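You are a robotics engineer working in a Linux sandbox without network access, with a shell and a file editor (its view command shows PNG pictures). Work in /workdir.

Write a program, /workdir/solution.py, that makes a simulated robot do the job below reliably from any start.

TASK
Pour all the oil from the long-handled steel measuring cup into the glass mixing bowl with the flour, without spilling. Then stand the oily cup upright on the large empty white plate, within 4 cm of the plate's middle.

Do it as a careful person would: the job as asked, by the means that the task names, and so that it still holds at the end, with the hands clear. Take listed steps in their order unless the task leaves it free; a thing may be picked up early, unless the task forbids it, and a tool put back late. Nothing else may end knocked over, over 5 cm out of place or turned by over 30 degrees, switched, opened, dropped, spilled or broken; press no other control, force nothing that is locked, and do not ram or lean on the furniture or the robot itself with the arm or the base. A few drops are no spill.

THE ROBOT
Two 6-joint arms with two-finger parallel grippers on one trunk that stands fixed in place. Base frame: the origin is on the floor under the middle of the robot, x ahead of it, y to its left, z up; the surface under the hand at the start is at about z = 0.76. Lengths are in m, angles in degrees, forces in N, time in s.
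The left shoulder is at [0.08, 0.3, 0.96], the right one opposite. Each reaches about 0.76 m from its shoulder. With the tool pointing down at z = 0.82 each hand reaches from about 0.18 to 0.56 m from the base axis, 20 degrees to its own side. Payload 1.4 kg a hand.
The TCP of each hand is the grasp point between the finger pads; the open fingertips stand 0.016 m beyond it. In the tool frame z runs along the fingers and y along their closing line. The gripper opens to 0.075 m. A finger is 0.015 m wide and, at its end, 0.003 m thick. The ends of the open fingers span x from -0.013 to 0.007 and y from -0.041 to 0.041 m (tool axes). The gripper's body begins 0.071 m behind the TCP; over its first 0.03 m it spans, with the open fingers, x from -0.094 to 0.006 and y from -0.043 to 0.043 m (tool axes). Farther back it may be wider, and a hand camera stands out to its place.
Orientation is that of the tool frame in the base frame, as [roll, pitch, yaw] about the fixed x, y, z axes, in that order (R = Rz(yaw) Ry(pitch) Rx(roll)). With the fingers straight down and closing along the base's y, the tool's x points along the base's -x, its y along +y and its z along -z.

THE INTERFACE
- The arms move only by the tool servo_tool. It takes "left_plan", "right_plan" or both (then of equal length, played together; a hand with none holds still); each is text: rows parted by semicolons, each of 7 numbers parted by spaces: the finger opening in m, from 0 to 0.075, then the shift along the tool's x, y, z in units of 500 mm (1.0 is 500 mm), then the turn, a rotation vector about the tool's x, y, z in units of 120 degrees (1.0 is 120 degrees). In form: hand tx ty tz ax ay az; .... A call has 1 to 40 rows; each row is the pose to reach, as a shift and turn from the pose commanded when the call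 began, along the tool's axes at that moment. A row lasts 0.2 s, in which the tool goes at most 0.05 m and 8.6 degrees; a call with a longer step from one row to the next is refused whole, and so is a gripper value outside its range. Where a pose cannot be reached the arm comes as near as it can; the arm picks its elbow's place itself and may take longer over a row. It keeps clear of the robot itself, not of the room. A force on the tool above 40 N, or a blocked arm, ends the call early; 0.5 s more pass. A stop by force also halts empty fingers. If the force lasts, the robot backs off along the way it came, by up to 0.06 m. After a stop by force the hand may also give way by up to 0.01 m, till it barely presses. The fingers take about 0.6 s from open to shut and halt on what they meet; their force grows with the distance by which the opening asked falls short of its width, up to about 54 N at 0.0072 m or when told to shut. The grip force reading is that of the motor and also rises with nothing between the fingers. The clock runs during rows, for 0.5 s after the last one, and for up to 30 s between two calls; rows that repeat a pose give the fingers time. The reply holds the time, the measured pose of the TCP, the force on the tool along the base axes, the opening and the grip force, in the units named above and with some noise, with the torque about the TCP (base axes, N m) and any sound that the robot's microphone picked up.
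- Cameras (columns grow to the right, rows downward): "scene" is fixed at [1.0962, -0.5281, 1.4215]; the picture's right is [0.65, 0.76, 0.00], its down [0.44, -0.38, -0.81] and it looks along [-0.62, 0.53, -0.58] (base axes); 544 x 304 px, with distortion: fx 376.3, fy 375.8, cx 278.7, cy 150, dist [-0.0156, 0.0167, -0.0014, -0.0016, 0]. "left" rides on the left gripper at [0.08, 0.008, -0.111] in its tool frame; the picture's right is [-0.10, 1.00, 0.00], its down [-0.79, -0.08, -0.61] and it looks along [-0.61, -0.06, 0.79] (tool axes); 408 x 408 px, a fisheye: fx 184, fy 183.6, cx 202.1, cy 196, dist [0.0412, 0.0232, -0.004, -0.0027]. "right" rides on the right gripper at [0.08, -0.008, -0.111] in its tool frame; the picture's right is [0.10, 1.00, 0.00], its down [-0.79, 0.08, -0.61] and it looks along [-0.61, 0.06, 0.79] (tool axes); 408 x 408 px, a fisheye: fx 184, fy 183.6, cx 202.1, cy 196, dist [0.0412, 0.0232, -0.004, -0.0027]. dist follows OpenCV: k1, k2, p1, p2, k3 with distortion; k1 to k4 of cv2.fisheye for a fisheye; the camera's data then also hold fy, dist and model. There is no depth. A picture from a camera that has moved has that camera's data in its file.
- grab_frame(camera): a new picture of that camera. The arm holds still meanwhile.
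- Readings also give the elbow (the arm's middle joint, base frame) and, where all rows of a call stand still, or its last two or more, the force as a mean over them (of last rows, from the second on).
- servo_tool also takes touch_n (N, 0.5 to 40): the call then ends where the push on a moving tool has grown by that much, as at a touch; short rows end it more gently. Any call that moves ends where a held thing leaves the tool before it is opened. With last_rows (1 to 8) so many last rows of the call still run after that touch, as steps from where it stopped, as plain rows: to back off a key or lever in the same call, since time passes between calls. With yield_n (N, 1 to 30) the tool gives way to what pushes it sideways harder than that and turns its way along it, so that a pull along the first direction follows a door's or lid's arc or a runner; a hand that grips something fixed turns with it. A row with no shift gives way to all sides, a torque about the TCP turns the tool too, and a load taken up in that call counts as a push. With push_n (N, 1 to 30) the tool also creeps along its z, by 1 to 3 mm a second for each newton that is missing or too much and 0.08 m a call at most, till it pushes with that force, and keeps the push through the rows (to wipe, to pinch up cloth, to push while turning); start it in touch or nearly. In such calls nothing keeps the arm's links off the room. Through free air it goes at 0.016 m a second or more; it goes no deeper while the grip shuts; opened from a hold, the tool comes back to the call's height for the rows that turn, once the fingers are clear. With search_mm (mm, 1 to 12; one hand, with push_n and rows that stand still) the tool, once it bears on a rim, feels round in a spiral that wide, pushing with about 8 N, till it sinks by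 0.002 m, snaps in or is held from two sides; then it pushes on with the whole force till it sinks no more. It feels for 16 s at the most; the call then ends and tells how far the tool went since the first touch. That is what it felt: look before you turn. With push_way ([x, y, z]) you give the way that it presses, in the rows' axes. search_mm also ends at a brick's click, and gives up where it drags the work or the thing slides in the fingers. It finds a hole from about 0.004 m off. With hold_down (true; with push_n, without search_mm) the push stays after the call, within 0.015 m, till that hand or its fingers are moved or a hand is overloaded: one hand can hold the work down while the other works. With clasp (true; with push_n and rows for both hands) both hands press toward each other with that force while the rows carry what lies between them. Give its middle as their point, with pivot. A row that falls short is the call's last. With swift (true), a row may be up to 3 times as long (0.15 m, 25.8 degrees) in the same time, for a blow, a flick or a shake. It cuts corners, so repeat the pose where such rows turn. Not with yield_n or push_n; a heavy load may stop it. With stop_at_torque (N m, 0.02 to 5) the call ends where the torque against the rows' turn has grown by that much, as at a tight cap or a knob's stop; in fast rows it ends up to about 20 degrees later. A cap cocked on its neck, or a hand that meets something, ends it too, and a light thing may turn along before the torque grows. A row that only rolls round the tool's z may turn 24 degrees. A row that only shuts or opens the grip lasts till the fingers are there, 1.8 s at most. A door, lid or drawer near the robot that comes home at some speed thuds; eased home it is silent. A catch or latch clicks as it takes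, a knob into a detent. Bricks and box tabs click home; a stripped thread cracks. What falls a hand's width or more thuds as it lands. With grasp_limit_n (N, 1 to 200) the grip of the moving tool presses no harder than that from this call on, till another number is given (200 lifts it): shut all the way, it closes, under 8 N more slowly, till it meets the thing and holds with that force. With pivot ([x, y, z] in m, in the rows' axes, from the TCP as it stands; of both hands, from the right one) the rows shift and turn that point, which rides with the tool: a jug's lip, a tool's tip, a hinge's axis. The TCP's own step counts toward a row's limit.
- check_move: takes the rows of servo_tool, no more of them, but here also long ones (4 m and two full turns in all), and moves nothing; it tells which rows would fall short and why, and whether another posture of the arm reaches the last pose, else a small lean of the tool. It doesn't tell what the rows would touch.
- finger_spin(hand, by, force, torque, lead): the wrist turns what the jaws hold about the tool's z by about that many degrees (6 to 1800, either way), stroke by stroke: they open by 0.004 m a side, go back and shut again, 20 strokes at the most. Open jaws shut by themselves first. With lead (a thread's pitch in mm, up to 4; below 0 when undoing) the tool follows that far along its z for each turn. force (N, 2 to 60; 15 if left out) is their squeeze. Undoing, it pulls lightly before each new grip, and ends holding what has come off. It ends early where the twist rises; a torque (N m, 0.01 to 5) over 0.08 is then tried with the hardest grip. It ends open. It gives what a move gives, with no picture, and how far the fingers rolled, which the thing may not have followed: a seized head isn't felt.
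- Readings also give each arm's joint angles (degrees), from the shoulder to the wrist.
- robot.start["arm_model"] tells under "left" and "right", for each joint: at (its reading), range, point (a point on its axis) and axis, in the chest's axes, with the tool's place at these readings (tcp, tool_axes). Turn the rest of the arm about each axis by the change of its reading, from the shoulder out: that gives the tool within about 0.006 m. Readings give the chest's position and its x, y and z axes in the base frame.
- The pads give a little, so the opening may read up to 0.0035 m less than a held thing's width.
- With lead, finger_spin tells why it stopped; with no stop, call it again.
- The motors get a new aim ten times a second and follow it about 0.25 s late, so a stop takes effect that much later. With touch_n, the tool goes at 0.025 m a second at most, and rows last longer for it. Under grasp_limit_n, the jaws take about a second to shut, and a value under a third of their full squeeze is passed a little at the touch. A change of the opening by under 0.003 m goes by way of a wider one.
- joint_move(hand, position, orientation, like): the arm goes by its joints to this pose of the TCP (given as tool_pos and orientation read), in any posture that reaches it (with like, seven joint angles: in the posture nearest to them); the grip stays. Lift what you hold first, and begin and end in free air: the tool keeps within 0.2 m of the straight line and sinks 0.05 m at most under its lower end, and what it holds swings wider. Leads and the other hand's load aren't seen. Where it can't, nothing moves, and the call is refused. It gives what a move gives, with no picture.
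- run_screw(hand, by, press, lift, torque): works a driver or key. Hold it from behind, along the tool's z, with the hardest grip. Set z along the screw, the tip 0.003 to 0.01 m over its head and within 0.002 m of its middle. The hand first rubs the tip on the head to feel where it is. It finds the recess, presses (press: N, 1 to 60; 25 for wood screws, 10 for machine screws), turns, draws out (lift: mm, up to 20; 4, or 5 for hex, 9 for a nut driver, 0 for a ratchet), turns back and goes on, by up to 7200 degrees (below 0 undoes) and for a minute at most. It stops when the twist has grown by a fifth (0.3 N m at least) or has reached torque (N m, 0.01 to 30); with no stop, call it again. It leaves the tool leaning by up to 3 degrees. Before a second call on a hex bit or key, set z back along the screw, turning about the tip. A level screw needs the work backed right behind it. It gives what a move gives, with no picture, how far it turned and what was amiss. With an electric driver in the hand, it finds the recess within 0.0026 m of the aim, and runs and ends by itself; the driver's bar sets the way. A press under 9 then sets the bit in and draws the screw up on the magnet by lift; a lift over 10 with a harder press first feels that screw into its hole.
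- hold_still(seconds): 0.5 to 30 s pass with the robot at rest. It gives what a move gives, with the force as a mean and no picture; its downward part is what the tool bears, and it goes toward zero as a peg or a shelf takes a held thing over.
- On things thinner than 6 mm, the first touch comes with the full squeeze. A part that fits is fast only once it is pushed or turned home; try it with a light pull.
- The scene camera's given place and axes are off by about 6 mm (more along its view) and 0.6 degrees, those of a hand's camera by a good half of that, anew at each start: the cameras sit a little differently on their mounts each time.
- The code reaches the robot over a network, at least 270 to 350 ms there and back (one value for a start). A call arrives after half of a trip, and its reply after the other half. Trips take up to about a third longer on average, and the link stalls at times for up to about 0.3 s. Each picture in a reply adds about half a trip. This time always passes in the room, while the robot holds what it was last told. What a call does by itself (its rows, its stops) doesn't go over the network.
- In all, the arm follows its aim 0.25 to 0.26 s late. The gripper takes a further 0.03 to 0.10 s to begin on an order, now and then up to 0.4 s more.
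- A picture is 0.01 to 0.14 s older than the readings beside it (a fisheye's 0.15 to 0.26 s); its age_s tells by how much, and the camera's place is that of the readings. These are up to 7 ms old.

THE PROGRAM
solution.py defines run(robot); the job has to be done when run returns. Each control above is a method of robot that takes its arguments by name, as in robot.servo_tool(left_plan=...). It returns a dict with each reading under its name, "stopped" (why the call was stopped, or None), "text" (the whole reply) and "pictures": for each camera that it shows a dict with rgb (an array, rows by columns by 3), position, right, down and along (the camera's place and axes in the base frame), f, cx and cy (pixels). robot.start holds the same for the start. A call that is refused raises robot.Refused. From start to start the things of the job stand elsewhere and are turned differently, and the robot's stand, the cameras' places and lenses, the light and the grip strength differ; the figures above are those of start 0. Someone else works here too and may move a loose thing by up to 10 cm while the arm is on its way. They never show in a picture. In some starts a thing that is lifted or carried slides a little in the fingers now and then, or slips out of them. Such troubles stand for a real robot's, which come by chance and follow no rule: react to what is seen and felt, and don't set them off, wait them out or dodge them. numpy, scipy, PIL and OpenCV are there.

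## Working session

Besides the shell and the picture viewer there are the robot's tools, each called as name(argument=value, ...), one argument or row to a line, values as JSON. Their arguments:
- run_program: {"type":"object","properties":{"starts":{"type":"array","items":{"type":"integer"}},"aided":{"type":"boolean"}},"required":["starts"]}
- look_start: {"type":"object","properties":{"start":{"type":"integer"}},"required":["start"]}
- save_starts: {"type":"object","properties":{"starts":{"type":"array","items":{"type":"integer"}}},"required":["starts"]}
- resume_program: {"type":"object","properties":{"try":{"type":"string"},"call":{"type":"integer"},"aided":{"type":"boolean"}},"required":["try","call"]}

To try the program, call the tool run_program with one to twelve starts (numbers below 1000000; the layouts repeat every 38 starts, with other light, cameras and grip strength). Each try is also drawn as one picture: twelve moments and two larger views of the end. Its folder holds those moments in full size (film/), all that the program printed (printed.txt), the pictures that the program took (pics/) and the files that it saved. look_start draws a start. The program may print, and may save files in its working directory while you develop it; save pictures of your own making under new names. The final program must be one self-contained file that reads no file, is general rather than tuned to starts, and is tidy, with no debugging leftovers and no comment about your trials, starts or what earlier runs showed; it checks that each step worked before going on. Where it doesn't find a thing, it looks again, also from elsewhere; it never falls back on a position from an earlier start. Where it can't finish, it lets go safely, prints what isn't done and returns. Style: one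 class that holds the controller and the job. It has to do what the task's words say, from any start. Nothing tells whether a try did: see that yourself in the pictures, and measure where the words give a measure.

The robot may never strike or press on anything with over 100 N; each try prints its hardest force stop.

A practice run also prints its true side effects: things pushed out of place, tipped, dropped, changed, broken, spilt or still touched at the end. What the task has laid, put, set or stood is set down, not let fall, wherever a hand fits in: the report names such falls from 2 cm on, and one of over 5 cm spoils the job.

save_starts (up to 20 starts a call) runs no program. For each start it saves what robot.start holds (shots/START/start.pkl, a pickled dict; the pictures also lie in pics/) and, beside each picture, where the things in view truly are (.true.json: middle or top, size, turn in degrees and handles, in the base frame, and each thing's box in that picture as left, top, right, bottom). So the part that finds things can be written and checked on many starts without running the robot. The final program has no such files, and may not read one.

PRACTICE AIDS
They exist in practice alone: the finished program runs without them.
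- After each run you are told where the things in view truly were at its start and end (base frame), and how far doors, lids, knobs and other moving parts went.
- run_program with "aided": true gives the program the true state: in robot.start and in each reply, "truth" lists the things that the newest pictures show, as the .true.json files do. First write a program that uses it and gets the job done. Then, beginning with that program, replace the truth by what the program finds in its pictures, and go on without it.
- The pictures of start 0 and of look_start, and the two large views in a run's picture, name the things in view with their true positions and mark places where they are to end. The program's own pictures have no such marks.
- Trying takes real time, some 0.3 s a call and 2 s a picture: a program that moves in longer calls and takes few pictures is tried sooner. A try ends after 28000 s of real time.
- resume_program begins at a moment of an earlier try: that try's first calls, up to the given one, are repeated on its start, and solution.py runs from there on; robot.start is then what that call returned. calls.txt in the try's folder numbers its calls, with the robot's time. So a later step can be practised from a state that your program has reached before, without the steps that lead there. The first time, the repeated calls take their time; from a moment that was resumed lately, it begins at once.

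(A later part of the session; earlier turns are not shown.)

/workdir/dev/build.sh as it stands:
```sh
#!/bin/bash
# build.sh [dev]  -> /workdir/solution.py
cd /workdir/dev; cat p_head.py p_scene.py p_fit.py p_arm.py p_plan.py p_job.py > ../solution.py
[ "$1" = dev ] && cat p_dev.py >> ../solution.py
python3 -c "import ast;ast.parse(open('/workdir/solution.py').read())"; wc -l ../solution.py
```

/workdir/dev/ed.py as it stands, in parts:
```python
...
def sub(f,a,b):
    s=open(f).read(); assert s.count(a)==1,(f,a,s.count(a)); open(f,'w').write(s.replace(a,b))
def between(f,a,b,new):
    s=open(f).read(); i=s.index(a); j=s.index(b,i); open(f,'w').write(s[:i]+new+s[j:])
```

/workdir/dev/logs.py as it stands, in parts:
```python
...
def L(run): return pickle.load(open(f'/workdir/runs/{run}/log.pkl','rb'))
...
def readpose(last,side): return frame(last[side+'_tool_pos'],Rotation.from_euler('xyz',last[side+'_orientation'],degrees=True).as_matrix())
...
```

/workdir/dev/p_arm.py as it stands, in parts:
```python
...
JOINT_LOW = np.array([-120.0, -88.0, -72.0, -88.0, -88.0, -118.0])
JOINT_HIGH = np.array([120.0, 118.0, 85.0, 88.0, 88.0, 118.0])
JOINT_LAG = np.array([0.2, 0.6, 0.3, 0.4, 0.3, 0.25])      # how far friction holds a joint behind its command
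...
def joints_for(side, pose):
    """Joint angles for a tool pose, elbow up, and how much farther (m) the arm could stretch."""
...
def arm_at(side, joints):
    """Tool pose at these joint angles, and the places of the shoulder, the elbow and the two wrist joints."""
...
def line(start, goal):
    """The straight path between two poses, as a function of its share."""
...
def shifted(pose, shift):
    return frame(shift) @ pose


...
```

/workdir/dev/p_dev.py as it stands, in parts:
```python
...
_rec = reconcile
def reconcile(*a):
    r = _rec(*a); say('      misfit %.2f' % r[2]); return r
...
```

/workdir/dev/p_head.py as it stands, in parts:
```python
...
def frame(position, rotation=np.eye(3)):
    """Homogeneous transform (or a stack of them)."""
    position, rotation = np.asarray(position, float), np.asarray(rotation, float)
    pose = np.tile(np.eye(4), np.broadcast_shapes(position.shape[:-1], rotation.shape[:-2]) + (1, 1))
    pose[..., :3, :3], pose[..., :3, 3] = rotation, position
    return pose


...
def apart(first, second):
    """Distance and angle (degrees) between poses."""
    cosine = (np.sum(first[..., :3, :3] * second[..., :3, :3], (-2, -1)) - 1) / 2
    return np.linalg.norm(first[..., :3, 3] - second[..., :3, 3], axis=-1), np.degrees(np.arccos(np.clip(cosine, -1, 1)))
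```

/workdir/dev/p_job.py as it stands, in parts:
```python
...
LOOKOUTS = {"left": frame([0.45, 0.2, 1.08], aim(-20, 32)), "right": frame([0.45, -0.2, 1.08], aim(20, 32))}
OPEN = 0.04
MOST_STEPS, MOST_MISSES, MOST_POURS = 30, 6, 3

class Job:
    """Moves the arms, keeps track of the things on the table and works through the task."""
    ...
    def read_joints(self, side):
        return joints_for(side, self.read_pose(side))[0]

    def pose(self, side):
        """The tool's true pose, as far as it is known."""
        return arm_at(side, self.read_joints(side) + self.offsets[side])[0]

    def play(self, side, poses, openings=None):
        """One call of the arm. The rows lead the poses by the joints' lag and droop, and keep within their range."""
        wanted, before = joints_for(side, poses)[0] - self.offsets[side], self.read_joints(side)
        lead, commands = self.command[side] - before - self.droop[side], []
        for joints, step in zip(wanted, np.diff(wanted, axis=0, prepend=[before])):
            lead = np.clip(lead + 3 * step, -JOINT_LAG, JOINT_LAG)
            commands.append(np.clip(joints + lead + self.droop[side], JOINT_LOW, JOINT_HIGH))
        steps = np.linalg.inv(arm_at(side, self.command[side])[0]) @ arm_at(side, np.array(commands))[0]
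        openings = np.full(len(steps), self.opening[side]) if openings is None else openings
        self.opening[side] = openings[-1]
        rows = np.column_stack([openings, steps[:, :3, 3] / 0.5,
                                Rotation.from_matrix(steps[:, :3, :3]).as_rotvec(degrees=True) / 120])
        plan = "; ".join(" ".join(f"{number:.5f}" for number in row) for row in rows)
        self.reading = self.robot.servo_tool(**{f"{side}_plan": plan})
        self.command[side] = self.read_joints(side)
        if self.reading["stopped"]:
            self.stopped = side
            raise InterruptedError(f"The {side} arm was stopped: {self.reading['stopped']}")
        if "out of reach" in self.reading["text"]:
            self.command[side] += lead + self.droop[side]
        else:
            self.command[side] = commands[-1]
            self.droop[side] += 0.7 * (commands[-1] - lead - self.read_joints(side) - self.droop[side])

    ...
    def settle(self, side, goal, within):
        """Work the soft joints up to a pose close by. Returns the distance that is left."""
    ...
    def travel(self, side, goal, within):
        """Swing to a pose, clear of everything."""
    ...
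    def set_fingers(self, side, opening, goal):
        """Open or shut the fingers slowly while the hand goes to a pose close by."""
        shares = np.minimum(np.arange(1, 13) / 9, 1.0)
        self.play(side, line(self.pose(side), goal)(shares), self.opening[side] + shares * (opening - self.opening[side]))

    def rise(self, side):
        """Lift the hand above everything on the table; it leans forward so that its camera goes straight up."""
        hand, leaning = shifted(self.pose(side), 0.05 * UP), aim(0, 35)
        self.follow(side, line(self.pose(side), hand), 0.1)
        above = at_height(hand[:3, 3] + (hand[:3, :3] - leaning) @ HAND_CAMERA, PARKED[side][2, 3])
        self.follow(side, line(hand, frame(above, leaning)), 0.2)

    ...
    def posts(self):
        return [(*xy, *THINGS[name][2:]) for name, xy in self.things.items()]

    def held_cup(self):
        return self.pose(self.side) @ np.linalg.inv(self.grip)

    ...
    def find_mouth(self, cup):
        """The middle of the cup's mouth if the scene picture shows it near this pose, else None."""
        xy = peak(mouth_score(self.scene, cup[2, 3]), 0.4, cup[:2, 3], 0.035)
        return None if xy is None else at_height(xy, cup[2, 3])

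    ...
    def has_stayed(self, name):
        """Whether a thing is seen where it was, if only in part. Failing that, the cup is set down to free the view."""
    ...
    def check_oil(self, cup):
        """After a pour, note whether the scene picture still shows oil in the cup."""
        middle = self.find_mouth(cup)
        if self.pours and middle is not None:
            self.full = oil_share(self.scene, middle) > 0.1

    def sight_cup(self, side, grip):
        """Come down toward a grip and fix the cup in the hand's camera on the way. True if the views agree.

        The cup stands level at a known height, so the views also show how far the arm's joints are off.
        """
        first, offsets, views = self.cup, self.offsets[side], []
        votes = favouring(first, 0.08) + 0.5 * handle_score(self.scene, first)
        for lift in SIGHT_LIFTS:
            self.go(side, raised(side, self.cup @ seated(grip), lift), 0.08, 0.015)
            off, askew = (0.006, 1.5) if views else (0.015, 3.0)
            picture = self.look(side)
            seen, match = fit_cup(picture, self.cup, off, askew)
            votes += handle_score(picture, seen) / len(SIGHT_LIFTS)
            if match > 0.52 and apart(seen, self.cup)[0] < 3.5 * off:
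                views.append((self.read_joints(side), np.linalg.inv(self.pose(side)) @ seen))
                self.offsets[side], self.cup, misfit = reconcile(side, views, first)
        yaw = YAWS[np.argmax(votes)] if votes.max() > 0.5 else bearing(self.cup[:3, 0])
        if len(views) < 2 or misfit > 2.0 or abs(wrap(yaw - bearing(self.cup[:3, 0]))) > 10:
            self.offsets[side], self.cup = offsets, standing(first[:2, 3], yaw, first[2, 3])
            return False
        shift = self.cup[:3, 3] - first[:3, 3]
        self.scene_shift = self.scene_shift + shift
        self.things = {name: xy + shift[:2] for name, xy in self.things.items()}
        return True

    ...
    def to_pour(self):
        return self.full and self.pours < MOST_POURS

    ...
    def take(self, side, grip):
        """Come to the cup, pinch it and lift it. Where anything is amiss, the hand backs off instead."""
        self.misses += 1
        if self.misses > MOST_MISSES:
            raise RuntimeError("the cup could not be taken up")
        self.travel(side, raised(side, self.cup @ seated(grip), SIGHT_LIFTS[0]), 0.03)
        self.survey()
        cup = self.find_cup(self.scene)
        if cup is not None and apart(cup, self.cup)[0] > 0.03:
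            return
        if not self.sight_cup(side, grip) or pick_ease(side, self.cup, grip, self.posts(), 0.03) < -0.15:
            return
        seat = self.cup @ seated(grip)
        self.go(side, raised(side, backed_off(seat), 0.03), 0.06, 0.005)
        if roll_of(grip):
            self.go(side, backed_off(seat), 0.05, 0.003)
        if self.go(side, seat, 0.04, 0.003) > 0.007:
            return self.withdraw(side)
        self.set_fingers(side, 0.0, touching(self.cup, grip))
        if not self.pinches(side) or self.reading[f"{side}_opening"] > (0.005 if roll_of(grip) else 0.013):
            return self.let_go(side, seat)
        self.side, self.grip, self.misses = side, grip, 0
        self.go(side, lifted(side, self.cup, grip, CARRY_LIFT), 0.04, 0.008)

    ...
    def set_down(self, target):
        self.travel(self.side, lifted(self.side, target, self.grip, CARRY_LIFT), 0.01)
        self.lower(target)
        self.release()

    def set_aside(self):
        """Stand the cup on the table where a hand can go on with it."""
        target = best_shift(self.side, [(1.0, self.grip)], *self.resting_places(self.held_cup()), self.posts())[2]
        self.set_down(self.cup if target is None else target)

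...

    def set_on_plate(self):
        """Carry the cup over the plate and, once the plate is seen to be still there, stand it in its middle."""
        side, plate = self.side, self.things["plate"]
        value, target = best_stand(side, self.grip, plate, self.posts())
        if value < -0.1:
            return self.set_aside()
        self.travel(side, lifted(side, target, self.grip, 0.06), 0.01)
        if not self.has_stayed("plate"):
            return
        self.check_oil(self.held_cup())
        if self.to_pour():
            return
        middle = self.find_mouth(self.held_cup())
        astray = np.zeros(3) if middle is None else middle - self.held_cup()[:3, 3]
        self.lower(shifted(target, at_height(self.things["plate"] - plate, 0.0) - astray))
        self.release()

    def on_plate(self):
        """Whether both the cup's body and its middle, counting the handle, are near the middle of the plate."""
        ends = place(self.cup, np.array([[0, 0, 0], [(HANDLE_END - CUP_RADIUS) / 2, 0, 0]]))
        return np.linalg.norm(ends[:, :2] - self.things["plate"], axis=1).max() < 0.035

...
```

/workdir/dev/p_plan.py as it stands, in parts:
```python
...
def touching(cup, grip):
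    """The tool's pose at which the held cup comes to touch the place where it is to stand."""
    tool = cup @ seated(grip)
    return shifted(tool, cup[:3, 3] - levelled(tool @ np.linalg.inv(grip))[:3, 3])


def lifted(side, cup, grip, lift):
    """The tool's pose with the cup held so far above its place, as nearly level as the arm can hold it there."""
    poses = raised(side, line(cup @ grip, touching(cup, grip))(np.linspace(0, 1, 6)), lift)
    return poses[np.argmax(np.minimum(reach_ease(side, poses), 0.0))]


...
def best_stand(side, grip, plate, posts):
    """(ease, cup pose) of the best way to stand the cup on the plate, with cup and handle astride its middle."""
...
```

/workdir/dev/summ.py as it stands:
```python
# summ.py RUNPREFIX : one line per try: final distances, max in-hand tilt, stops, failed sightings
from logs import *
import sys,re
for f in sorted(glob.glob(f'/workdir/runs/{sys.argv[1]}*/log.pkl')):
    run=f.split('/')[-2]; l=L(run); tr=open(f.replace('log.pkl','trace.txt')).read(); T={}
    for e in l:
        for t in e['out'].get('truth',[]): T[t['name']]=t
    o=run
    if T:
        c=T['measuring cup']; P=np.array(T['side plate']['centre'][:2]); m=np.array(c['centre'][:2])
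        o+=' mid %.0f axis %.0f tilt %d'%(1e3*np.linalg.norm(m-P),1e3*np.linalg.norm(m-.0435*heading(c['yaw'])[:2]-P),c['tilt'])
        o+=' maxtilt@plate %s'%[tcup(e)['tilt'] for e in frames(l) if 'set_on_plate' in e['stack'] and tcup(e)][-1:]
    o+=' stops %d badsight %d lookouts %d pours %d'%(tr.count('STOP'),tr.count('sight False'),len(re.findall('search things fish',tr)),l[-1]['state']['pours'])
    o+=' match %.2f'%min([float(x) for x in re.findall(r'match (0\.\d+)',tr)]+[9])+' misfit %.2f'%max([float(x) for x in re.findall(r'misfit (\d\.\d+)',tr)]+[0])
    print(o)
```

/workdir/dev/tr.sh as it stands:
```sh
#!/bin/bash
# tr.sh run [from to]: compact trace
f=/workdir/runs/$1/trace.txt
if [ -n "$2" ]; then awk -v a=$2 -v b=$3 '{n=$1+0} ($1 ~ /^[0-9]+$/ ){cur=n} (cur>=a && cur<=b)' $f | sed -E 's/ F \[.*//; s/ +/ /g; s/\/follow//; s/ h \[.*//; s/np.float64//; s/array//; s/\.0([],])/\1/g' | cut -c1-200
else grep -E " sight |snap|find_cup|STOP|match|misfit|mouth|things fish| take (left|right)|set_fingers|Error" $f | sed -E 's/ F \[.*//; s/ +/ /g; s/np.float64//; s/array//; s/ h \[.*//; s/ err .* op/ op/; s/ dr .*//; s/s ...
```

```bash
cd /workdir && cat > solution.py <<'E'
def run(robot):
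    def go(ops, **k):
        r = robot.servo_tool(right_plan="; ".join(f"{o} 0 0 0 0 0 0" for o in ops), **k)
        print(ops, k, r['time_s'], r['right_opening'], r['right_grasp_force'], r['right_tool_pos'])
        return r
    print(robot.start['right_opening'], robot.start['right_grasp_force'])
    go([0]); go([0,0,0,0])
    go([0,0,0], grasp_limit_n=200)
    go([0,0,0], grasp_limit_n=50)
    go([0,0,0], grasp_limit_n=200)
    go([0.0035,0,0,0])
    for k in range(6):
        go([0.012,0.012])
        go([0.0089,0.0044,0,0,0,0])
        go([0.0035,0,0,0])
E
```

```text
(no output)
```

resume_program(
  try="018_start10",
  call=19,
  aided=true,
)

```text
start 10: the program ran to its end; ended at 93 s after 24 calls; force stops 0; side effects: measuring cup is still touched; picture: runs/019_start10/film.png
truly, at the start (base frame, m): measuring cup middle [0.55, 0.054, 0.786], turned 138.0 degrees; glass mixing bowl middle [0.596, -0.289, 0.805], turned 135.0 degrees; side plate middle [0.684, 0.21, 0.77], turned 159.0 degrees; oil bottle middle [0.431, -0.293, 0.868], turned 135.0 degrees; bottle cap middle [0.431, -0.293, 0.97], turned 135.0 degrees; plate middle [0.476, -0.135, 0.776], turned 135.0 degrees; striped place mat middle [0.294, -0.24, 0.761], turned -137.0 degrees; egg middle [0.719, -0.23, 0.783], turned 139.0 degrees; striped place mat middle [0.556, -0.527, 0.761], turned 135.0 degrees; measuring spoon middle [0.778, -0.278, 0.771], turned -4.0 degrees; striped place mat middle [0.826, -0.325, 0.761], turned 135.0 degrees; fried meat patty middle [0.681, -0.596, 0.773], turned -120.0 degrees; saucer middle [0.681, -0.595, 0.775], turned 135.0 degrees; food cover middle [0.599, -0.648, 0.84], turned 128.0 degrees; whisk middle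 [0.826, -0.323, 0.779], turned -146.0 degrees
truly, at the end (base frame, m): measuring cup middle [0.559, 0.047, 0.801], turned 103.0 degrees; glass mixing bowl middle [0.596, -0.289, 0.805], turned 135.0 degrees; side plate middle [0.684, 0.21, 0.77], turned 159.0 degrees; plate middle [0.476, -0.135, 0.776], turned 135.0 degrees; egg middle [0.719, -0.23, 0.783], turned 139.0 degrees; oil bottle middle [0.431, -0.293, 0.868], turned 135.0 degrees; striped place mat middle [0.294, -0.24, 0.761], turned -137.0 degrees; bottle cap middle [0.431, -0.293, 0.97], turned 135.0 degrees; measuring spoon middle [0.778, -0.278, 0.771], turned -4.0 degrees
0.0024 10.8
[0] {} 50.0 0.0024 10.6 [0.539, 0.0765, 0.8344]
[0, 0, 0, 0] {} 51.7 0.0024 11.2 [0.5391, 0.0765, 0.8345]
[0, 0, 0] {'grasp_limit_n': 200} 53.3 0.0024 10.9 [0.5392, 0.0765, 0.8346]
[0, 0, 0] {'grasp_limit_n': 50} 54.8 0.0021 58.4 [0.5394, 0.0771, 0.8347]
[0, 0, 0] {'grasp_limit_n': 200} 56.3 0.0021 59.1 [0.5395, 0.077, 0.8347]
[0.0035, 0, 0, 0] {} 58.4 0.0021 57.0 [0.5397, 0.0772, 0.8349]
[0.012, 0.012] {} 59.9 0.0122 0.5 [0.5398, 0.0772, 0.8349]
[0.0089, 0.0044, 0, 0, 0, 0] {} 62.5 0.002 59.1 [0.5403, 0.0769, 0.8349]
[0.0035, 0, 0, 0] {} 64.4 0.002 59.3 [0.5403, 0.0769, 0.8346]
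[0.012, 0.012] {} 65.9 0.0121 0.0 [0.5403, 0.077, 0.8345]
[0.0089, 0.0044, 0, 0, 0, 0] {} 68.0 0.002 59.2 [0.5402, 0.0767, 0.8341]
[0.0035, 0, 0, 0] {} 69.8 0.002 59.4 [0.5404, 0.0771, 0.8344]
[0.012, 0.012] {} 71.3 0.0121 0.4 [0.5404, 0.0767, 0.834]
[0.0089, 0.0044, 0, 0, 0, 0] {} 73.6 0.002 59.0 [0.5404, 0.0772, 0.8345]
[0.0035, 0, 0, 0] {} 75.3 0.002 59.0 [0.5403, 0.0769, 0.8338]
[0.012, 0.012] {} 76.8 0.0122 0.2 [0.5403, 0.0769, 0.834]
[0.0089, 0.0044, 0, 0, 0, 0] {} 79.6 0.0021 59.3 [0.5401, 0.0765, 0.8331]
[0.0035, 0, 0, 0] {} 81.4 0.0021 59.3 [0.5405, 0.0766, 0.8336]
[0.012, 0.012] {} 82.9 0.0118 0.4 [0.5406, 0.077, 0.8351]
[0.0089, 0.0044, 0, 0, 0, 0] {} 85.0 0.002 59.3 [0.5406, 0.0765, 0.8349]
[0.0035, 0, 0, 0] {} 87.0 0.002 59.2 [0.5406, 0.076, 0.8336]
[0.012, 0.012] {} 88.5 0.0122 0.3 [0.5413, 0.0766, 0.8348]
[0.0089, 0.0044, 0, 0, 0, 0] {} 91.0 0.0017 59.4 [0.5407, 0.0761, 0.8343]
[0.0035, 0, 0, 0] {} 92.7 0.0013 58.7 [0.5409, 0.0772, 0.8348]
```

```bash
cd /workdir/dev && cat ../runs/018_start10/printed.txt | cut -c1-400; python3 - <<'E'
from logs import *
l=L('018_start10')
for e in l:
    if e['n'] in (45,49):
        P=readpose(e['out'],'right'); j,s=joints_for('right',P)
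        print(e['n'],j,s*1e3,e['out']['right_joint angles'], 'cmd before',e['state']['command']['right'], 'droop',e['state']['droop']['right'],'off',e['state']['offsets']['right'])
        print(e['out']['text'][:300] if 'reach' in e['out']['text'] else '', [x for x in e['out']['text'].split('\n') if not x.startswith(('left','right_','chest'))])
    if e['n']==50: print(e['state']['command']['right'], e['state']['droop']['right'])
E
```

```text
take right R40 az -2 tilt 90; Not done: the oil is poured, but the cup does not stand in the middle of the plate (row 1 steps farther than a row can; nothing moved).
45 [ 39.7  78.8 -33.9 -43.8  18.1 -91.7] 34.819251319483826 [39.7, 78.8, 0.0, 56.1, -43.8, 71.9, -91.7] cmd before [ 30.1  56.1  -6.7 -49.9 -69.5 -91.9] droop [ 0.  -0.3 -0.5 -0.  -0.2 -0.4] off [ 0.3  0.2  0.  -0.5  0.8  1.8]
 ['time_s: 118.3', "right joints allow a turn about the tool's z of: [200.0, -20.0]"]
49 [ 39.9  92.6 -71.3  -2.3  17.8 -97.5] 0.47966736540727695 [39.9, 92.6, 0.0, 18.9, -2.4, 72.3, -97.4] cmd before [ 39.8  79.5 -35.  -44.3  18.8 -92. ] droop [-0.1 -0.  -0.7 -0.7  0.2 -0.5] off [ 0.3  0.2  0.  -0.5  0.8  1.8]
 ['time_s: 125.1', "right joints allow a turn about the tool's z of: [0.0, -20.0]"]
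[ 40.1  92.6 -72.   -1.1  17.5 -97.6] [-0.1  0.4 -0.5  0.4  0.1 -0. ]
```

```bash
cd /workdir/dev && python3 - <<'E'
from logs import *
exec(open('p_job.py').read())
l=L('018_start10')
e49=[e for e in l if e['n']==49][0]; e50=[e for e in l if e['n']==50][0]
rows=np.array([[float(x) for x in r.split()] for r in e49['kw']['right_plan'].split(';')])
print(np.round(rows[:,1:4]*500,1), np.round(rows[:,4:]*120,1))
class R:
    start=e49['out']
    def servo_tool(s,**k):
        rows=np.array([[float(x) for x in r.split()] for r in k['right_plan'].split(';')]); print(np.round(rows[:,1:4]*500,1), np.round(rows[:,4:]*120,1)); raise SystemExit
j=Job(R()); vars(j).update(e50['state']); j.reading=e49['out']
P=j.pose('right'); G=shifted(P,np.array([11.7,9.5,27.3])/1e3); G[:3,:3]=Rotation.from_rotvec([2.1,-1.7,-.3],degrees=True).as_matrix()@P[:3,:3]
print(joints_for('right',line(P,G)(np.linspace(0,1,6))))
j.settle('right',G,.004)
E
```

```text
[[ 0.6  0.4  0.3]
 [ 0.9  0.6  1.6]
 [ 1.3  1.   3.7]
 [ 1.9  1.6  6.4]
 [ 2.5  2.4  9.5]
 [ 3.6  3.2 12.9]
 [ 5.   4.1 16.5]
 [ 6.4  5.  20.1]
 [ 8.   5.9 23.7]
 [ 9.4  6.8 27.1]
 [10.4  7.6 30.4]
 [ 6.5 53.2 23.9]
 [ 7.4 39.  25.5]
 [ 7.3 38.2 25. ]
 [ 7.1 38.4 24.6]
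 [ 7.  38.5 24.5]
 [ 7.  38.5 24.5]] [[ -0.4   0.1  -0.1]
 [ -0.9   0.1  -0.3]
 [ -1.6   0.1  -0.3]
 [ -2.5  -0.   -0.4]
 [ -3.5  -0.1  -0.4]
 [ -4.7  -0.1  -0.5]
 [ -6.   -0.1  -0.5]
 [ -7.4  -0.1  -0.6]
 [ -8.7   0.   -0.6]
 [-10.    0.1  -0.7]
 [-11.2   0.   -0.7]
 [-17.3  -0.4   0.9]
 [-17.2  -0.4   0.5]
 [-17.8  -0.5   0.5]
 [-18.2  -0.5   0.4]
 [-18.4  -0.5   0.4]
 [-18.4  -0.5   0.4]]
(array([[ 40.2,  92.8, -71.3,  -2.8,  18.5, -95.7],
       [ 40.2,  94.8, -76.2,  -0.5,  18.5, -95.6],
       [ 40.2,  94.5, -76.2,  -0.6,  18.5, -95.5],
       [ 40.2,  94.1, -76.2,  -0.8,  18.5, -95.3],
       [ 40.2,  93.7, -76.2,  -1. ,  18.4, -95.2],
       [ 40.2,  93.4, -76.2,  -1.3,  18.4, -95.1]]), array([ 0., -0., -0., -0., -0., -0.]))
[[-4.8 49.7  5.8]
 [-1.8 21.1  2.8]
 [-0.8 11.5  1.5]
 [-0.4  7.2  0.9]
 [-0.4  7.2  0.9]] [[-4.8 -0.7  1.9]
 [-2.  -0.2  1.3]
 [-1.1 -0.1  1.2]
 [-0.7  0.   1.1]
 [-0.7  0.   1.1]]
```

```bash
cd /workdir/dev && python3 - <<'E'
from ed import *
between(J,'    def play(self','        openings = np.full','''    def play(self, side, poses, openings=None, **options):
        """One call of the arm. The rows lead the poses by the joints' lag and droop."""
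        wanted, before = joints_for(side, poses)[0] - self.offsets[side], self.read_joints(side)
        lead, commands = self.command[side] - before - self.droop[side], [self.command[side]]
        for joints, step in zip(wanted, np.diff(wanted, axis=0, prepend=[before])):
            lead = np.clip(lead + 3 * step, -JOINT_LAG, JOINT_LAG)
            commands.append(one_row_toward(side, commands[-1], joints + lead + self.droop[side]))
        steps = np.linalg.inv(arm_at(side, commands[0])[0]) @ arm_at(side, np.array(commands[1:]))[0]
''')
sub(J,'self.robot.servo_tool(**{f"{side}_plan": plan})','self.robot.servo_tool(**{f"{side}_plan": plan}, **options)')
sub(A,'def reconcile(','''def one_row_toward(side, joints, goal):
    """The joint angles nearest to a goal that lie within their range and within one row's step of the given ones."""
    overstretch = max(JOINT_LOW[2] - goal[2], 0.0)
    goal = np.clip(goal + overstretch * np.array([0, -0.49, 1, -0.51, 0, 0]), JOINT_LOW, JOINT_HIGH)
    distance, degrees = apart(arm_at(side, joints)[0], arm_at(side, goal)[0])
    return joints + (goal - joints) / max(1.0, distance / 0.046, degrees / 7.8)


def reconcile(''')
sub(J,'''    def rise(self, side):''','''    def tighten(self, side):
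        """Where the shut fingers press only lightly, have them press with their full force."""
        if self.reading[f"{side}_grasp_force"] < FIRM:
            for newtons in (50, 200):
                self.play(side, np.array([self.pose(side)] * 3), grasp_limit_n=newtons)

    def rise(self, side):''')
sub(J,'OPEN = 0.04\n','OPEN, FIRM = 0.04, 40.0\n')
sub(J,'''        self.set_fingers(side, 0.0, touching(self.cup, grip))
''','''        self.set_fingers(side, 0.0, touching(self.cup, grip))
        self.tighten(side)
''')
between(J,'    def set_on_plate(self):','    def on_plate(','''    def set_on_plate(self):
        """Carry the cup over the plate and, once the plate is seen to be still there, stand it in its middle."""
        value, target = best_stand(self.side, self.grip, self.things["plate"], self.posts())
        if value > -0.1:
            self.travel(self.side, lifted(self.side, target, self.grip, 0.06), 0.01)
            if not self.has_stayed("plate"):
                return
            self.check_oil(self.held_cup())
            if self.to_pour():
                return
            self.check_grip()
            value, target = best_stand(self.side, self.grip, self.things["plate"], self.posts())
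        if value > -0.1:
            self.set_down(target)
        else:
            self.set_aside()

''')
sub(J,'''    def sight_cup(self, side, grip):''','''    def check_grip(self):
        """Note where the scene picture shows the level cup to be, relative to the hand that holds it."""
        cup = self.held_cup()
        middle = self.find_mouth(cup)
        if middle is not None:
            self.grip = np.linalg.inv(frame(middle, cup[:3, :3])) @ self.pose(self.side)

    def sight_cup(self, side, grip):''')
E
cat ed.py; sed -n '/def play/,/def follow/p' p_job.py; ./build.sh dev
```

```text
P='/workdir/dev/p_plan.py'; J='/workdir/dev/p_job.py'; D='/workdir/dev/p_dev.py'; A='/workdir/dev/p_arm.py'; S='/workdir/dev/p_scene.py'; F='/workdir/dev/p_fit.py'; H='/workdir/dev/p_head.py'
def sub(f,a,b):
    s=open(f).read(); assert s.count(a)==1,(f,a,s.count(a)); open(f,'w').write(s.replace(a,b))
def between(f,a,b,new):
    s=open(f).read(); i=s.index(a); j=s.index(b,i); open(f,'w').write(s[:i]+new+s[j:])
    def play(self, side, poses, openings=None, **options):
        """One call of the arm. The rows lead the poses by the joints' lag and droop."""
        wanted, before = joints_for(side, poses)[0] - self.offsets[side], self.read_joints(side)
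        lead, commands = self.command[side] - before - self.droop[side], [self.command[side]]
        for joints, step in zip(wanted, np.diff(wanted, axis=0, prepend=[before])):
            lead = np.clip(lead + 3 * step, -JOINT_LAG, JOINT_LAG)
            commands.append(one_row_toward(side, commands[-1], joints + lead + self.droop[side]))
        steps = np.linalg.inv(arm_at(side, commands[0])[0]) @ arm_at(side, np.array(commands[1:]))[0]
        openings = np.full(len(steps), self.opening[side]) if openings is None else openings
        self.opening[side] = openings[-1]
        rows = np.column_stack([openings, steps[:, :3, 3] / 0.5,
                                Rotation.from_matrix(steps[:, :3, :3]).as_rotvec(degrees=True) / 120])
        plan = "; ".join(" ".join(f"{number:.5f}" for number in row) for row in rows)
        self.reading = self.robot.servo_tool(**{f"{side}_plan": plan}, **options)
        self.command[side] = self.read_joints(side)
        if self.reading["stopped"]:
            self.stopped = side
            raise InterruptedError(f"The {side} arm was stopped: {self.reading['stopped']}")
        if "out of reach" in self.reading["text"]:
            self.command[side] += lead + self.droop[side]
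        else:
            self.command[side] = commands[-1]
            self.droop[side] += 0.7 * (commands[-1] - lead - self.read_joints(side) - self.droop[side])

    def follow(self, side, path, speed, legs=1):
1241 ../solution.py
```

run_program(
  starts=[10,1,33,34,35,23],
  aided=true,
)

```text
start 10: the program ran to its end; ended at 172 s after 76 calls; force stops 0; side effects: none; picture: runs/020_start10/film.png
truly, at the start (base frame, m): measuring cup middle [0.55, 0.054, 0.786], turned 138.0 degrees; glass mixing bowl middle [0.596, -0.289, 0.805], turned 135.0 degrees; side plate middle [0.684, 0.21, 0.77], turned 159.0 degrees; oil bottle middle [0.431, -0.293, 0.868], turned 135.0 degrees; bottle cap middle [0.431, -0.293, 0.97], turned 135.0 degrees; plate middle [0.476, -0.135, 0.776], turned 135.0 degrees; striped place mat middle [0.294, -0.24, 0.761], turned -137.0 degrees; egg middle [0.719, -0.23, 0.783], turned 139.0 degrees; striped place mat middle [0.556, -0.527, 0.761], turned 135.0 degrees; measuring spoon middle [0.778, -0.278, 0.771], turned -4.0 degrees; striped place mat middle [0.826, -0.325, 0.761], turned 135.0 degrees; fried meat patty middle [0.681, -0.596, 0.773], turned -120.0 degrees; saucer middle [0.681, -0.595, 0.775], turned 135.0 degrees; food cover middle [0.599, -0.648, 0.84], turned 128.0 degrees; whisk middle [0.826, -0.323, 0.779], turned -146.0 degrees
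truly, at the end (base frame, m): measuring cup middle [0.659, 0.203, 0.792], turned -164.0 degrees; glass mixing bowl middle [0.596, -0.288, 0.805], turned 135.0 degrees; side plate middle [0.684, 0.21, 0.77], turned 159.0 degrees; bottle cap middle [0.431, -0.293, 0.97], turned 135.0 degrees; oil bottle middle [0.431, -0.293, 0.868], turned 135.0 degrees; striped place mat middle [0.294, -0.24, 0.761], turned -137.0 degrees; striped place mat middle [0.556, -0.527, 0.761], turned 135.0 degrees; striped place mat middle [0.338, -0.713, 0.761], turned 135.0 degrees; food cover middle [0.599, -0.648, 0.84], turned 128.0 degrees
take right R40 az -2 tilt 90; The cup stands on the plate; its oil is in the bowl.

start 1: the program ran to its end; ended at 530 s after 284 calls; force stops 0; side effects: none; picture: runs/020_start1/film.png
truly, at the start (base frame, m): measuring cup middle [0.469, -0.012, 0.786], turned 179.0 degrees; glass mixing bowl middle [0.733, 0.075, 0.805], turned -90.0 degrees; side plate middle [0.4, -0.208, 0.77], turned -106.0 degrees; whisk middle [0.594, 0.262, 0.779], turned -11.0 degrees; mug middle [0.32, 0.482, 0.804], turned -90.0 degrees; striped place mat middle [0.595, 0.263, 0.761], turned -90.0 degrees; measuring spoon middle [0.596, 0.197, 0.771], turned 131.0 degrees; egg middle [0.605, 0.121, 0.783], turned -86.0 degrees; baking powder packet middle [0.668, 0.428, 0.771], turned -89.0 degrees; plate middle [0.709, -0.117, 0.776], turned -90.0 degrees; tub lid middle [0.737, 0.488, 0.816], turned -90.0 degrees; margarine tub middle [0.737, 0.488, 0.788], turned -90.0 degrees; cereal bowl middle [0.32, 0.7, 0.794], turned -90.0 degrees
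truly, at the end (base frame, m): measuring cup middle [0.355, -0.173, 0.792], turned 140.0 degrees; glass mixing bowl middle [0.732, 0.075, 0.805], turned -90.0 degrees; side plate middle [0.4, -0.208, 0.77], turned -107.0 degrees; whisk middle [0.594, 0.262, 0.779], turned -11.0 degrees
take left L0 az -2 tilt 90; take left L0 az -38 tilt 90; take left L0 az -38 tilt 90; take left L0 az -39 tilt 90; take left L0 az -39 tilt 90; take left L0 az -39 tilt 90; take left L0 az -39 tilt 90; take left L0 az -41 tilt 90; Not done: the oil is poured, but the cup does not stand in the middle of the plate (the cup could not be taken up).

start 33: the program ran to its end; ended at 244 s after 107 calls; force stops 0; side effects: none; picture: runs/020_start33/film.png
truly, at the start (base frame, m): measuring cup middle [0.668, -0.058, 0.786], turned 33.0 degrees; glass mixing bowl middle [0.596, -0.289, 0.805], turned 135.0 degrees; side plate middle [0.586, 0.165, 0.77], turned -140.0 degrees; oil bottle middle [0.431, -0.293, 0.868], turned 135.0 degrees; bottle cap middle [0.431, -0.293, 0.97], turned 135.0 degrees; plate middle [0.476, -0.135, 0.776], turned 135.0 degrees; striped place mat middle [0.294, -0.24, 0.761], turned -137.0 degrees; egg middle [0.719, -0.23, 0.783], turned 139.0 degrees; striped place mat middle [0.556, -0.527, 0.761], turned 135.0 degrees; measuring spoon middle [0.778, -0.278, 0.771], turned -4.0 degrees; striped place mat middle [0.826, -0.325, 0.761], turned 135.0 degrees; fried meat patty middle [0.681, -0.596, 0.773], turned -120.0 degrees; saucer middle [0.681, -0.595, 0.775], turned 135.0 degrees; food cover middle [0.599, -0.648, 0.84], turned 128.0 degrees; whisk middle [0.826, -0.323, 0.779], turned -146.0 degrees
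truly, at the end (base frame, m): measuring cup middle [0.57, 0.18, 0.792], turned 156.0 degrees; glass mixing bowl middle [0.596, -0.288, 0.805], turned 135.0 degrees; side plate middle [0.586, 0.165, 0.77], turned -140.0 degrees; bottle cap middle [0.431, -0.293, 0.97], turned 135.0 degrees; oil bottle middle [0.431, -0.293, 0.868], turned 135.0 degrees; striped place mat middle [0.294, -0.24, 0.761], turned -137.0 degrees; striped place mat middle [0.556, -0.527, 0.761], turned 135.0 degrees; striped place mat middle [0.338, -0.713, 0.761], turned 135.0 degrees; food cover middle [0.599, -0.648, 0.84], turned 128.0 degrees; plate middle [0.476, -0.135, 0.776], turned 135.0 degrees
take right rim az -30 tilt 42; take right R65 az 20 tilt 90; The cup stands on the plate; its oil is in the bowl.

start 34: the program ran to its end; ended at 325 s after 133 calls; force stops 0; side effects: none; picture: runs/020_start34/film.png
truly, at the start (base frame, m): measuring cup middle [0.666, -0.016, 0.786], turned -33.0 degrees; glass mixing bowl middle [0.631, -0.253, 0.805], turned 135.0 degrees; side plate middle [0.753, 0.226, 0.77], turned -130.0 degrees; striped place mat middle [0.33, -0.205, 0.761], turned -137.0 degrees; oil bottle middle [0.466, -0.257, 0.868], turned 135.0 degrees; bottle cap middle [0.466, -0.257, 0.97], turned 135.0 degrees; plate middle [0.512, -0.1, 0.776], turned 135.0 degrees; striped place mat middle [0.591, -0.492, 0.761], turned 135.0 degrees; striped place mat middle [0.374, -0.678, 0.761], turned 135.0 degrees
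truly, at the end (base frame, m): measuring cup middle [0.732, 0.23, 0.792], turned 174.0 degrees; glass mixing bowl middle [0.631, -0.253, 0.805], turned 135.0 degrees; side plate middle [0.753, 0.226, 0.77], turned -131.0 degrees; bottle cap middle [0.466, -0.257, 0.97], turned 135.0 degrees; oil bottle middle [0.466, -0.257, 0.868], turned 135.0 degrees; striped place mat middle [0.33, -0.205, 0.761], turned -137.0 degrees; striped place mat middle [0.374, -0.678, 0.761], turned 135.0 degrees; striped place mat middle [0.591, -0.492, 0.761], turned 135.0 degrees; food cover middle [0.634, -0.613, 0.84], turned 128.0 degrees
take left rim az -78 tilt 56; The left arm was stopped: stopped in row 19 (left hand): the held thing left the tool; the commanded pose is now the measured one
take left rim az -82 tilt 50; take left R0 az -62 tilt 90; The cup stands on the plate; its oil is in the bowl.

start 35: the program ran to its end; ended at 237 s after 106 calls; force stops 0; side effects: none; picture: runs/020_start35/film.png
truly, at the start (base frame, m): measuring cup middle [0.689, 0.06, 0.786], turned 37.0 degrees; glass mixing bowl middle [0.596, -0.218, 0.805], turned 135.0 degrees; side plate middle [0.626, 0.263, 0.77], turned -139.0 degrees; oil bottle middle [0.431, -0.222, 0.868], turned 135.0 degrees; bottle cap middle [0.431, -0.222, 0.97], turned 135.0 degrees; striped place mat middle [0.556, -0.456, 0.761], turned 135.0 degrees; plate middle [0.476, -0.065, 0.776], turned 135.0 degrees; striped place mat middle [0.294, -0.17, 0.761], turned -137.0 degrees; egg middle [0.719, -0.16, 0.783], turned 139.0 degrees; measuring spoon middle [0.778, -0.207, 0.771], turned -4.0 degrees; food cover middle [0.599, -0.577, 0.84], turned 128.0 degrees; fried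 meat patty middle [0.681, -0.525, 0.773], turned -120.0 degrees; saucer middle [0.681, -0.524, 0.775], turned 135.0 degrees; striped place mat middle [0.826, -0.254, 0.761], turned 135.0 degrees; whisk middle [0.826, -0.252, 0.779], turned -146.0 degrees; striped place mat middle [0.338, -0.643, 0.761], turned 135.0 degrees
truly, at the end (base frame, m): measuring cup middle [0.609, 0.279, 0.792], turned 135.0 degrees; glass mixing bowl middle [0.596, -0.217, 0.805], turned 135.0 degrees; side plate middle [0.627, 0.263, 0.77], turned -139.0 degrees; bottle cap middle [0.431, -0.222, 0.97], turned 135.0 degrees; oil bottle middle [0.431, -0.222, 0.868], turned 135.0 degrees; striped place mat middle [0.338, -0.643, 0.761], turned 135.0 degrees; striped place mat middle [0.556, -0.457, 0.761], turned 135.0 degrees; food cover middle [0.599, -0.577, 0.84], turned 128.0 degrees; striped place mat middle [0.294, -0.17, 0.761], turned -137.0 degrees
take left rim az -64 tilt 50; take left R20 az -45 tilt 90; The cup stands on the plate; its oil is in the bowl.

start 23: the program ran to its end; ended at 232 s after 107 calls; force stops 0; side effects: none; picture: runs/020_start23/film.png
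truly, at the start (base frame, m): measuring cup middle [0.72, 0.082, 0.786], turned 44.0 degrees; glass mixing bowl middle [0.596, -0.218, 0.805], turned 135.0 degrees; side plate middle [0.635, 0.283, 0.77], turned 94.0 degrees; oil bottle middle [0.431, -0.222, 0.868], turned 135.0 degrees; bottle cap middle [0.431, -0.222, 0.97], turned 135.0 degrees; striped place mat middle [0.556, -0.456, 0.761], turned 135.0 degrees; plate middle [0.476, -0.065, 0.776], turned 135.0 degrees; striped place mat middle [0.294, -0.17, 0.761], turned -137.0 degrees; egg middle [0.719, -0.16, 0.783], turned 139.0 degrees; food cover middle [0.599, -0.577, 0.84], turned 128.0 degrees; measuring spoon middle [0.778, -0.207, 0.771], turned -4.0 degrees; fried meat patty middle [0.681, -0.525, 0.773], turned -120.0 degrees; saucer middle [0.681, -0.524, 0.775], turned 135.0 degrees; striped place mat middle [0.826, -0.254, 0.761], turned 135.0 degrees; whisk middle [0.826, -0.252, 0.779], turned -146.0 degrees; striped place mat middle [0.338, -0.643, 0.761], turned 135.0 degrees
truly, at the end (base frame, m): measuring cup middle [0.635, 0.306, 0.792], turned 71.0 degrees; glass mixing bowl middle [0.596, -0.217, 0.805], turned 135.0 degrees; side plate middle [0.635, 0.283, 0.77], turned 94.0 degrees; bottle cap middle [0.431, -0.222, 0.97], turned 135.0 degrees; oil bottle middle [0.431, -0.222, 0.868], turned 135.0 degrees; striped place mat middle [0.338, -0.643, 0.761], turned 135.0 degrees; striped place mat middle [0.556, -0.457, 0.761], turned 135.0 degrees; food cover middle [0.599, -0.577, 0.84], turned 128.0 degrees; striped place mat middle [0.294, -0.17, 0.761], turned -137.0 degrees
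take left rim az -52 tilt 56; take left R115 az -3 tilt 90; The cup stands on the plate; its oil is in the bowl.
```

```bash
cd /workdir; python3 dev/summ.py 020 2>&1 | tail -8; dev/tr.sh 020_start1 | cut -c1-220 | head -70
```

```text
020_start1 mid 57 axis 14 tilt 0 maxtilt@plate [15] stops 0 badsight 0 lookouts 0 pours 1 match 0.66 misfit 0.73
020_start10 mid 26 axis 18 tilt 0 maxtilt@plate [14] stops 0 badsight 0 lookouts 0 pours 1 match 0.80 misfit 0.28
020_start23 mid 23 axis 23 tilt 0 maxtilt@plate [16] stops 0 badsight 0 lookouts 0 pours 1 match 0.60 misfit 0.89
020_start33 mid 22 axis 24 tilt 0 maxtilt@plate [14] stops 0 badsight 0 lookouts 0 pours 1 match 0.67 misfit 0.91
020_start34 mid 21 axis 22 tilt 0 maxtilt@plate [15] stops 1 badsight 0 lookouts 0 pours 1 match 0.70 misfit 0.50
020_start35 mid 24 axis 20 tilt 0 maxtilt@plate [14] stops 0 badsight 0 lookouts 0 pours 1 match 0.74 misfit 0.36
 match h0.62@178/0.20; 7 t14 search find_cup (([524.4, -24.6, 812. ]), (178.5))
 7 t14 check_oil mouth (([0., 0., 0.]), 'oil 0.53')
 7 t14 take take left L0 az -2 tilt 90
 match h0.61@178/0.18; 9 t23 take find_cup (([524.4, -24.6, 812. ]), (178.5))
 match h0.61@178/0.18; match 0.85 moved 19; match h0.72@178/0.30; misfit 0.38; match 0.82 moved 1; match h0.69@178/0.30; misfit 0.32; match 0.80 moved 6; match h0.64@177/0.30; misfit 0.73; 15 t33 take sight True cup [510
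 23 t50 set_fingers l 12 pos [442.6 -14.6 838.6] op 2.1/54
 26 t54  [463.9 -9.1 827.7] 178 tilt 5 TRUE [469. -9. 829.] yaw 179.0 tilt 5
 30 t63 pour  [692.5 110.2 922.6] 122 tilt 2 TRUE [692. 109. 923.] yaw 123.0 tilt 5
 32 t63 has_stayed things fish {'bowl': [729, 53], 'dish': [712, -106], 'bottle': [880, -103]}
 35 t68 pour  [693.7 107.3 904.8] 121 tilt 1 TRUE [694. 108. 905.] yaw 123.0 tilt 5
 48 t108  [694.8 107.9 923.6] 121 tilt 1 TRUE [695. 108. 923.] yaw 123.0 tilt 4
 56 t120 set_on_plate  [ 417. -179.8 859.9] 141 tilt 2 TRUE [ 420. -180. 857.] yaw 142.0 tilt 3
 58 t120 has_stayed things fish {'plate': [411, -229], 'dish': [720, -131]}
 58 t120 check_oil mouth (([ 3.1, -1.3, 0. ]), 'oil 0.00')
 58 t120 check_grip mouth (([ 3.1, -1.3, 0. ]), 'oil 0.00')
 65 t130 set_down  [ 420.2 -181.7 860. ] 141 tilt 2 TRUE [ 420. -180. 857.] yaw 142.0 tilt 3
 76 t147 set_down  [ 388.3 -207.9 812.7] 143 tilt 14 TRUE [ 388. -204. 811.] yaw 145.0 tilt 15
 77 t150 set_fingers l 12 pos [ 353.8 -177.2 830.7] op 26.7/0
 match h0.55@142/0.30; 89 t171 search find_cup (([ 386.8, -203.6, 818. ]), (142.5))
 89 t171 check_oil mouth (([0., 0., 0.]), 'oil 0.00')
 89 t171 take take left L0 az -38 tilt 90
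 match h0.55@142/0.38; 91 t180 take find_cup (([ 386.5, -203.1, 818. ]), (142.5))
 match h0.54@142/0.38; match 0.73 moved 7; match h0.44@141/0.29; misfit 0.20; match 0.74 moved 3; match h0.50@141/0.31; misfit 0.26; match 0.66 moved 1; match h0.47@140/0.32; misfit 0.34; 97 t190 take sight True cup [ 38
 match h0.51@142/0.30;120 t227 search find_cup (([ 383.4, -199.2, 818. ]), (142.5))
120 t227 check_oil mouth (([0., 0., 0.]), 'oil 0.00')
120 t227 take take left L0 az -38 tilt 90
 match h0.52@142/0.33;122 t236 take find_cup (([ 383.2, -198.6, 818. ]), (142.5))
 match h0.52@142/0.34; match 0.72 moved 2; match h0.47@140/0.29; misfit 0.29; match 0.75 moved 2; match h0.51@141/0.30; misfit 0.43; match 0.67 moved 4; match h0.50@140/0.31; misfit 0.43;128 t246 take sight True cup [ 38
 match h0.52@141/0.31;151 t283 search find_cup (([ 383.5, -197.2, 818. ]), (141.0))
151 t283 check_oil mouth (([0., 0., 0.]), 'oil 0.00')
151 t283 take take left L0 az -39 tilt 90
 match h0.52@141/0.31;154 t294 take find_cup (([ 383.3, -196.8, 818. ]), (141.0))
 match h0.52@141/0.32; match 0.75 moved 1; match h0.47@140/0.30; misfit 0.19; match 0.71 moved 2; match h0.46@141/0.31; misfit 0.30; match 0.66 moved 0; match h0.53@140/0.30; misfit 0.27;160 t304 take sight True cup [ 38
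 match h0.54@141/0.29;184 t343 search find_cup (([ 382.9, -197.2, 818. ]), (141.0))
184 t343 check_oil mouth (([0., 0., 0.]), 'oil 0.00')
184 t343 take take left L0 az -39 tilt 90
 match h0.53@141/0.38;187 t355 take find_cup (([ 382.8, -197.1, 818. ]), (141.0))
 match h0.53@141/0.38; match 0.74 moved 2; match h0.42@140/0.29; misfit 0.12; match 0.74 moved 2; match h0.51@140/0.29; misfit 0.21; match 0.66 moved 2; match h0.54@140/0.32; misfit 0.25;193 t366 take sight True cup [ 38
 match h0.52@141/0.30;217 t404 search find_cup (([ 384.4, -197.8, 818. ]), (141.0))
217 t404 check_oil mouth (([0., 0., 0.]), 'oil 0.00')
217 t404 take take left L0 az -39 tilt 90
 match h0.44@140/0.34;220 t417 take find_cup (([ 384.4, -197.7, 818. ]), (139.5))
 match h0.44@140/0.34; match 0.74 moved 1; match h0.40@140/0.30; misfit 0.12; match 0.72 moved 1; match h0.48@140/0.31; misfit 0.11; match 0.66 moved 1; match h0.45@141/0.32; misfit 0.15;226 t427 take sight True cup [ 38
 match h0.48@141/0.30;250 t466 search find_cup (([ 383.3, -197.9, 818. ]), (141.0))
250 t466 check_oil mouth (([0., 0., 0.]), 'oil 0.00')
250 t466 take take left L0 az -39 tilt 90
 match h0.51@141/0.34;254 t481 take find_cup (([ 383.4, -197.8, 818. ]), (141.0))
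 match h0.51@141/0.33; match 0.75 moved 1; match h0.45@141/0.32; misfit 0.13; match 0.71 moved 3; match h0.48@141/0.29; misfit 0.30; match 0.68 moved 2; match h0.52@140/0.31; misfit 0.29;260 t491 take sight True cup [ 38
 match h0.46@140/0.29;284 t530 search find_cup (([ 384.4, -199.9, 818. ]), (139.5))
284 t530 check_oil mouth (([0., 0., 0.]), 'oil 0.00')
284 t530 take take left L0 az -41 tilt 90
```

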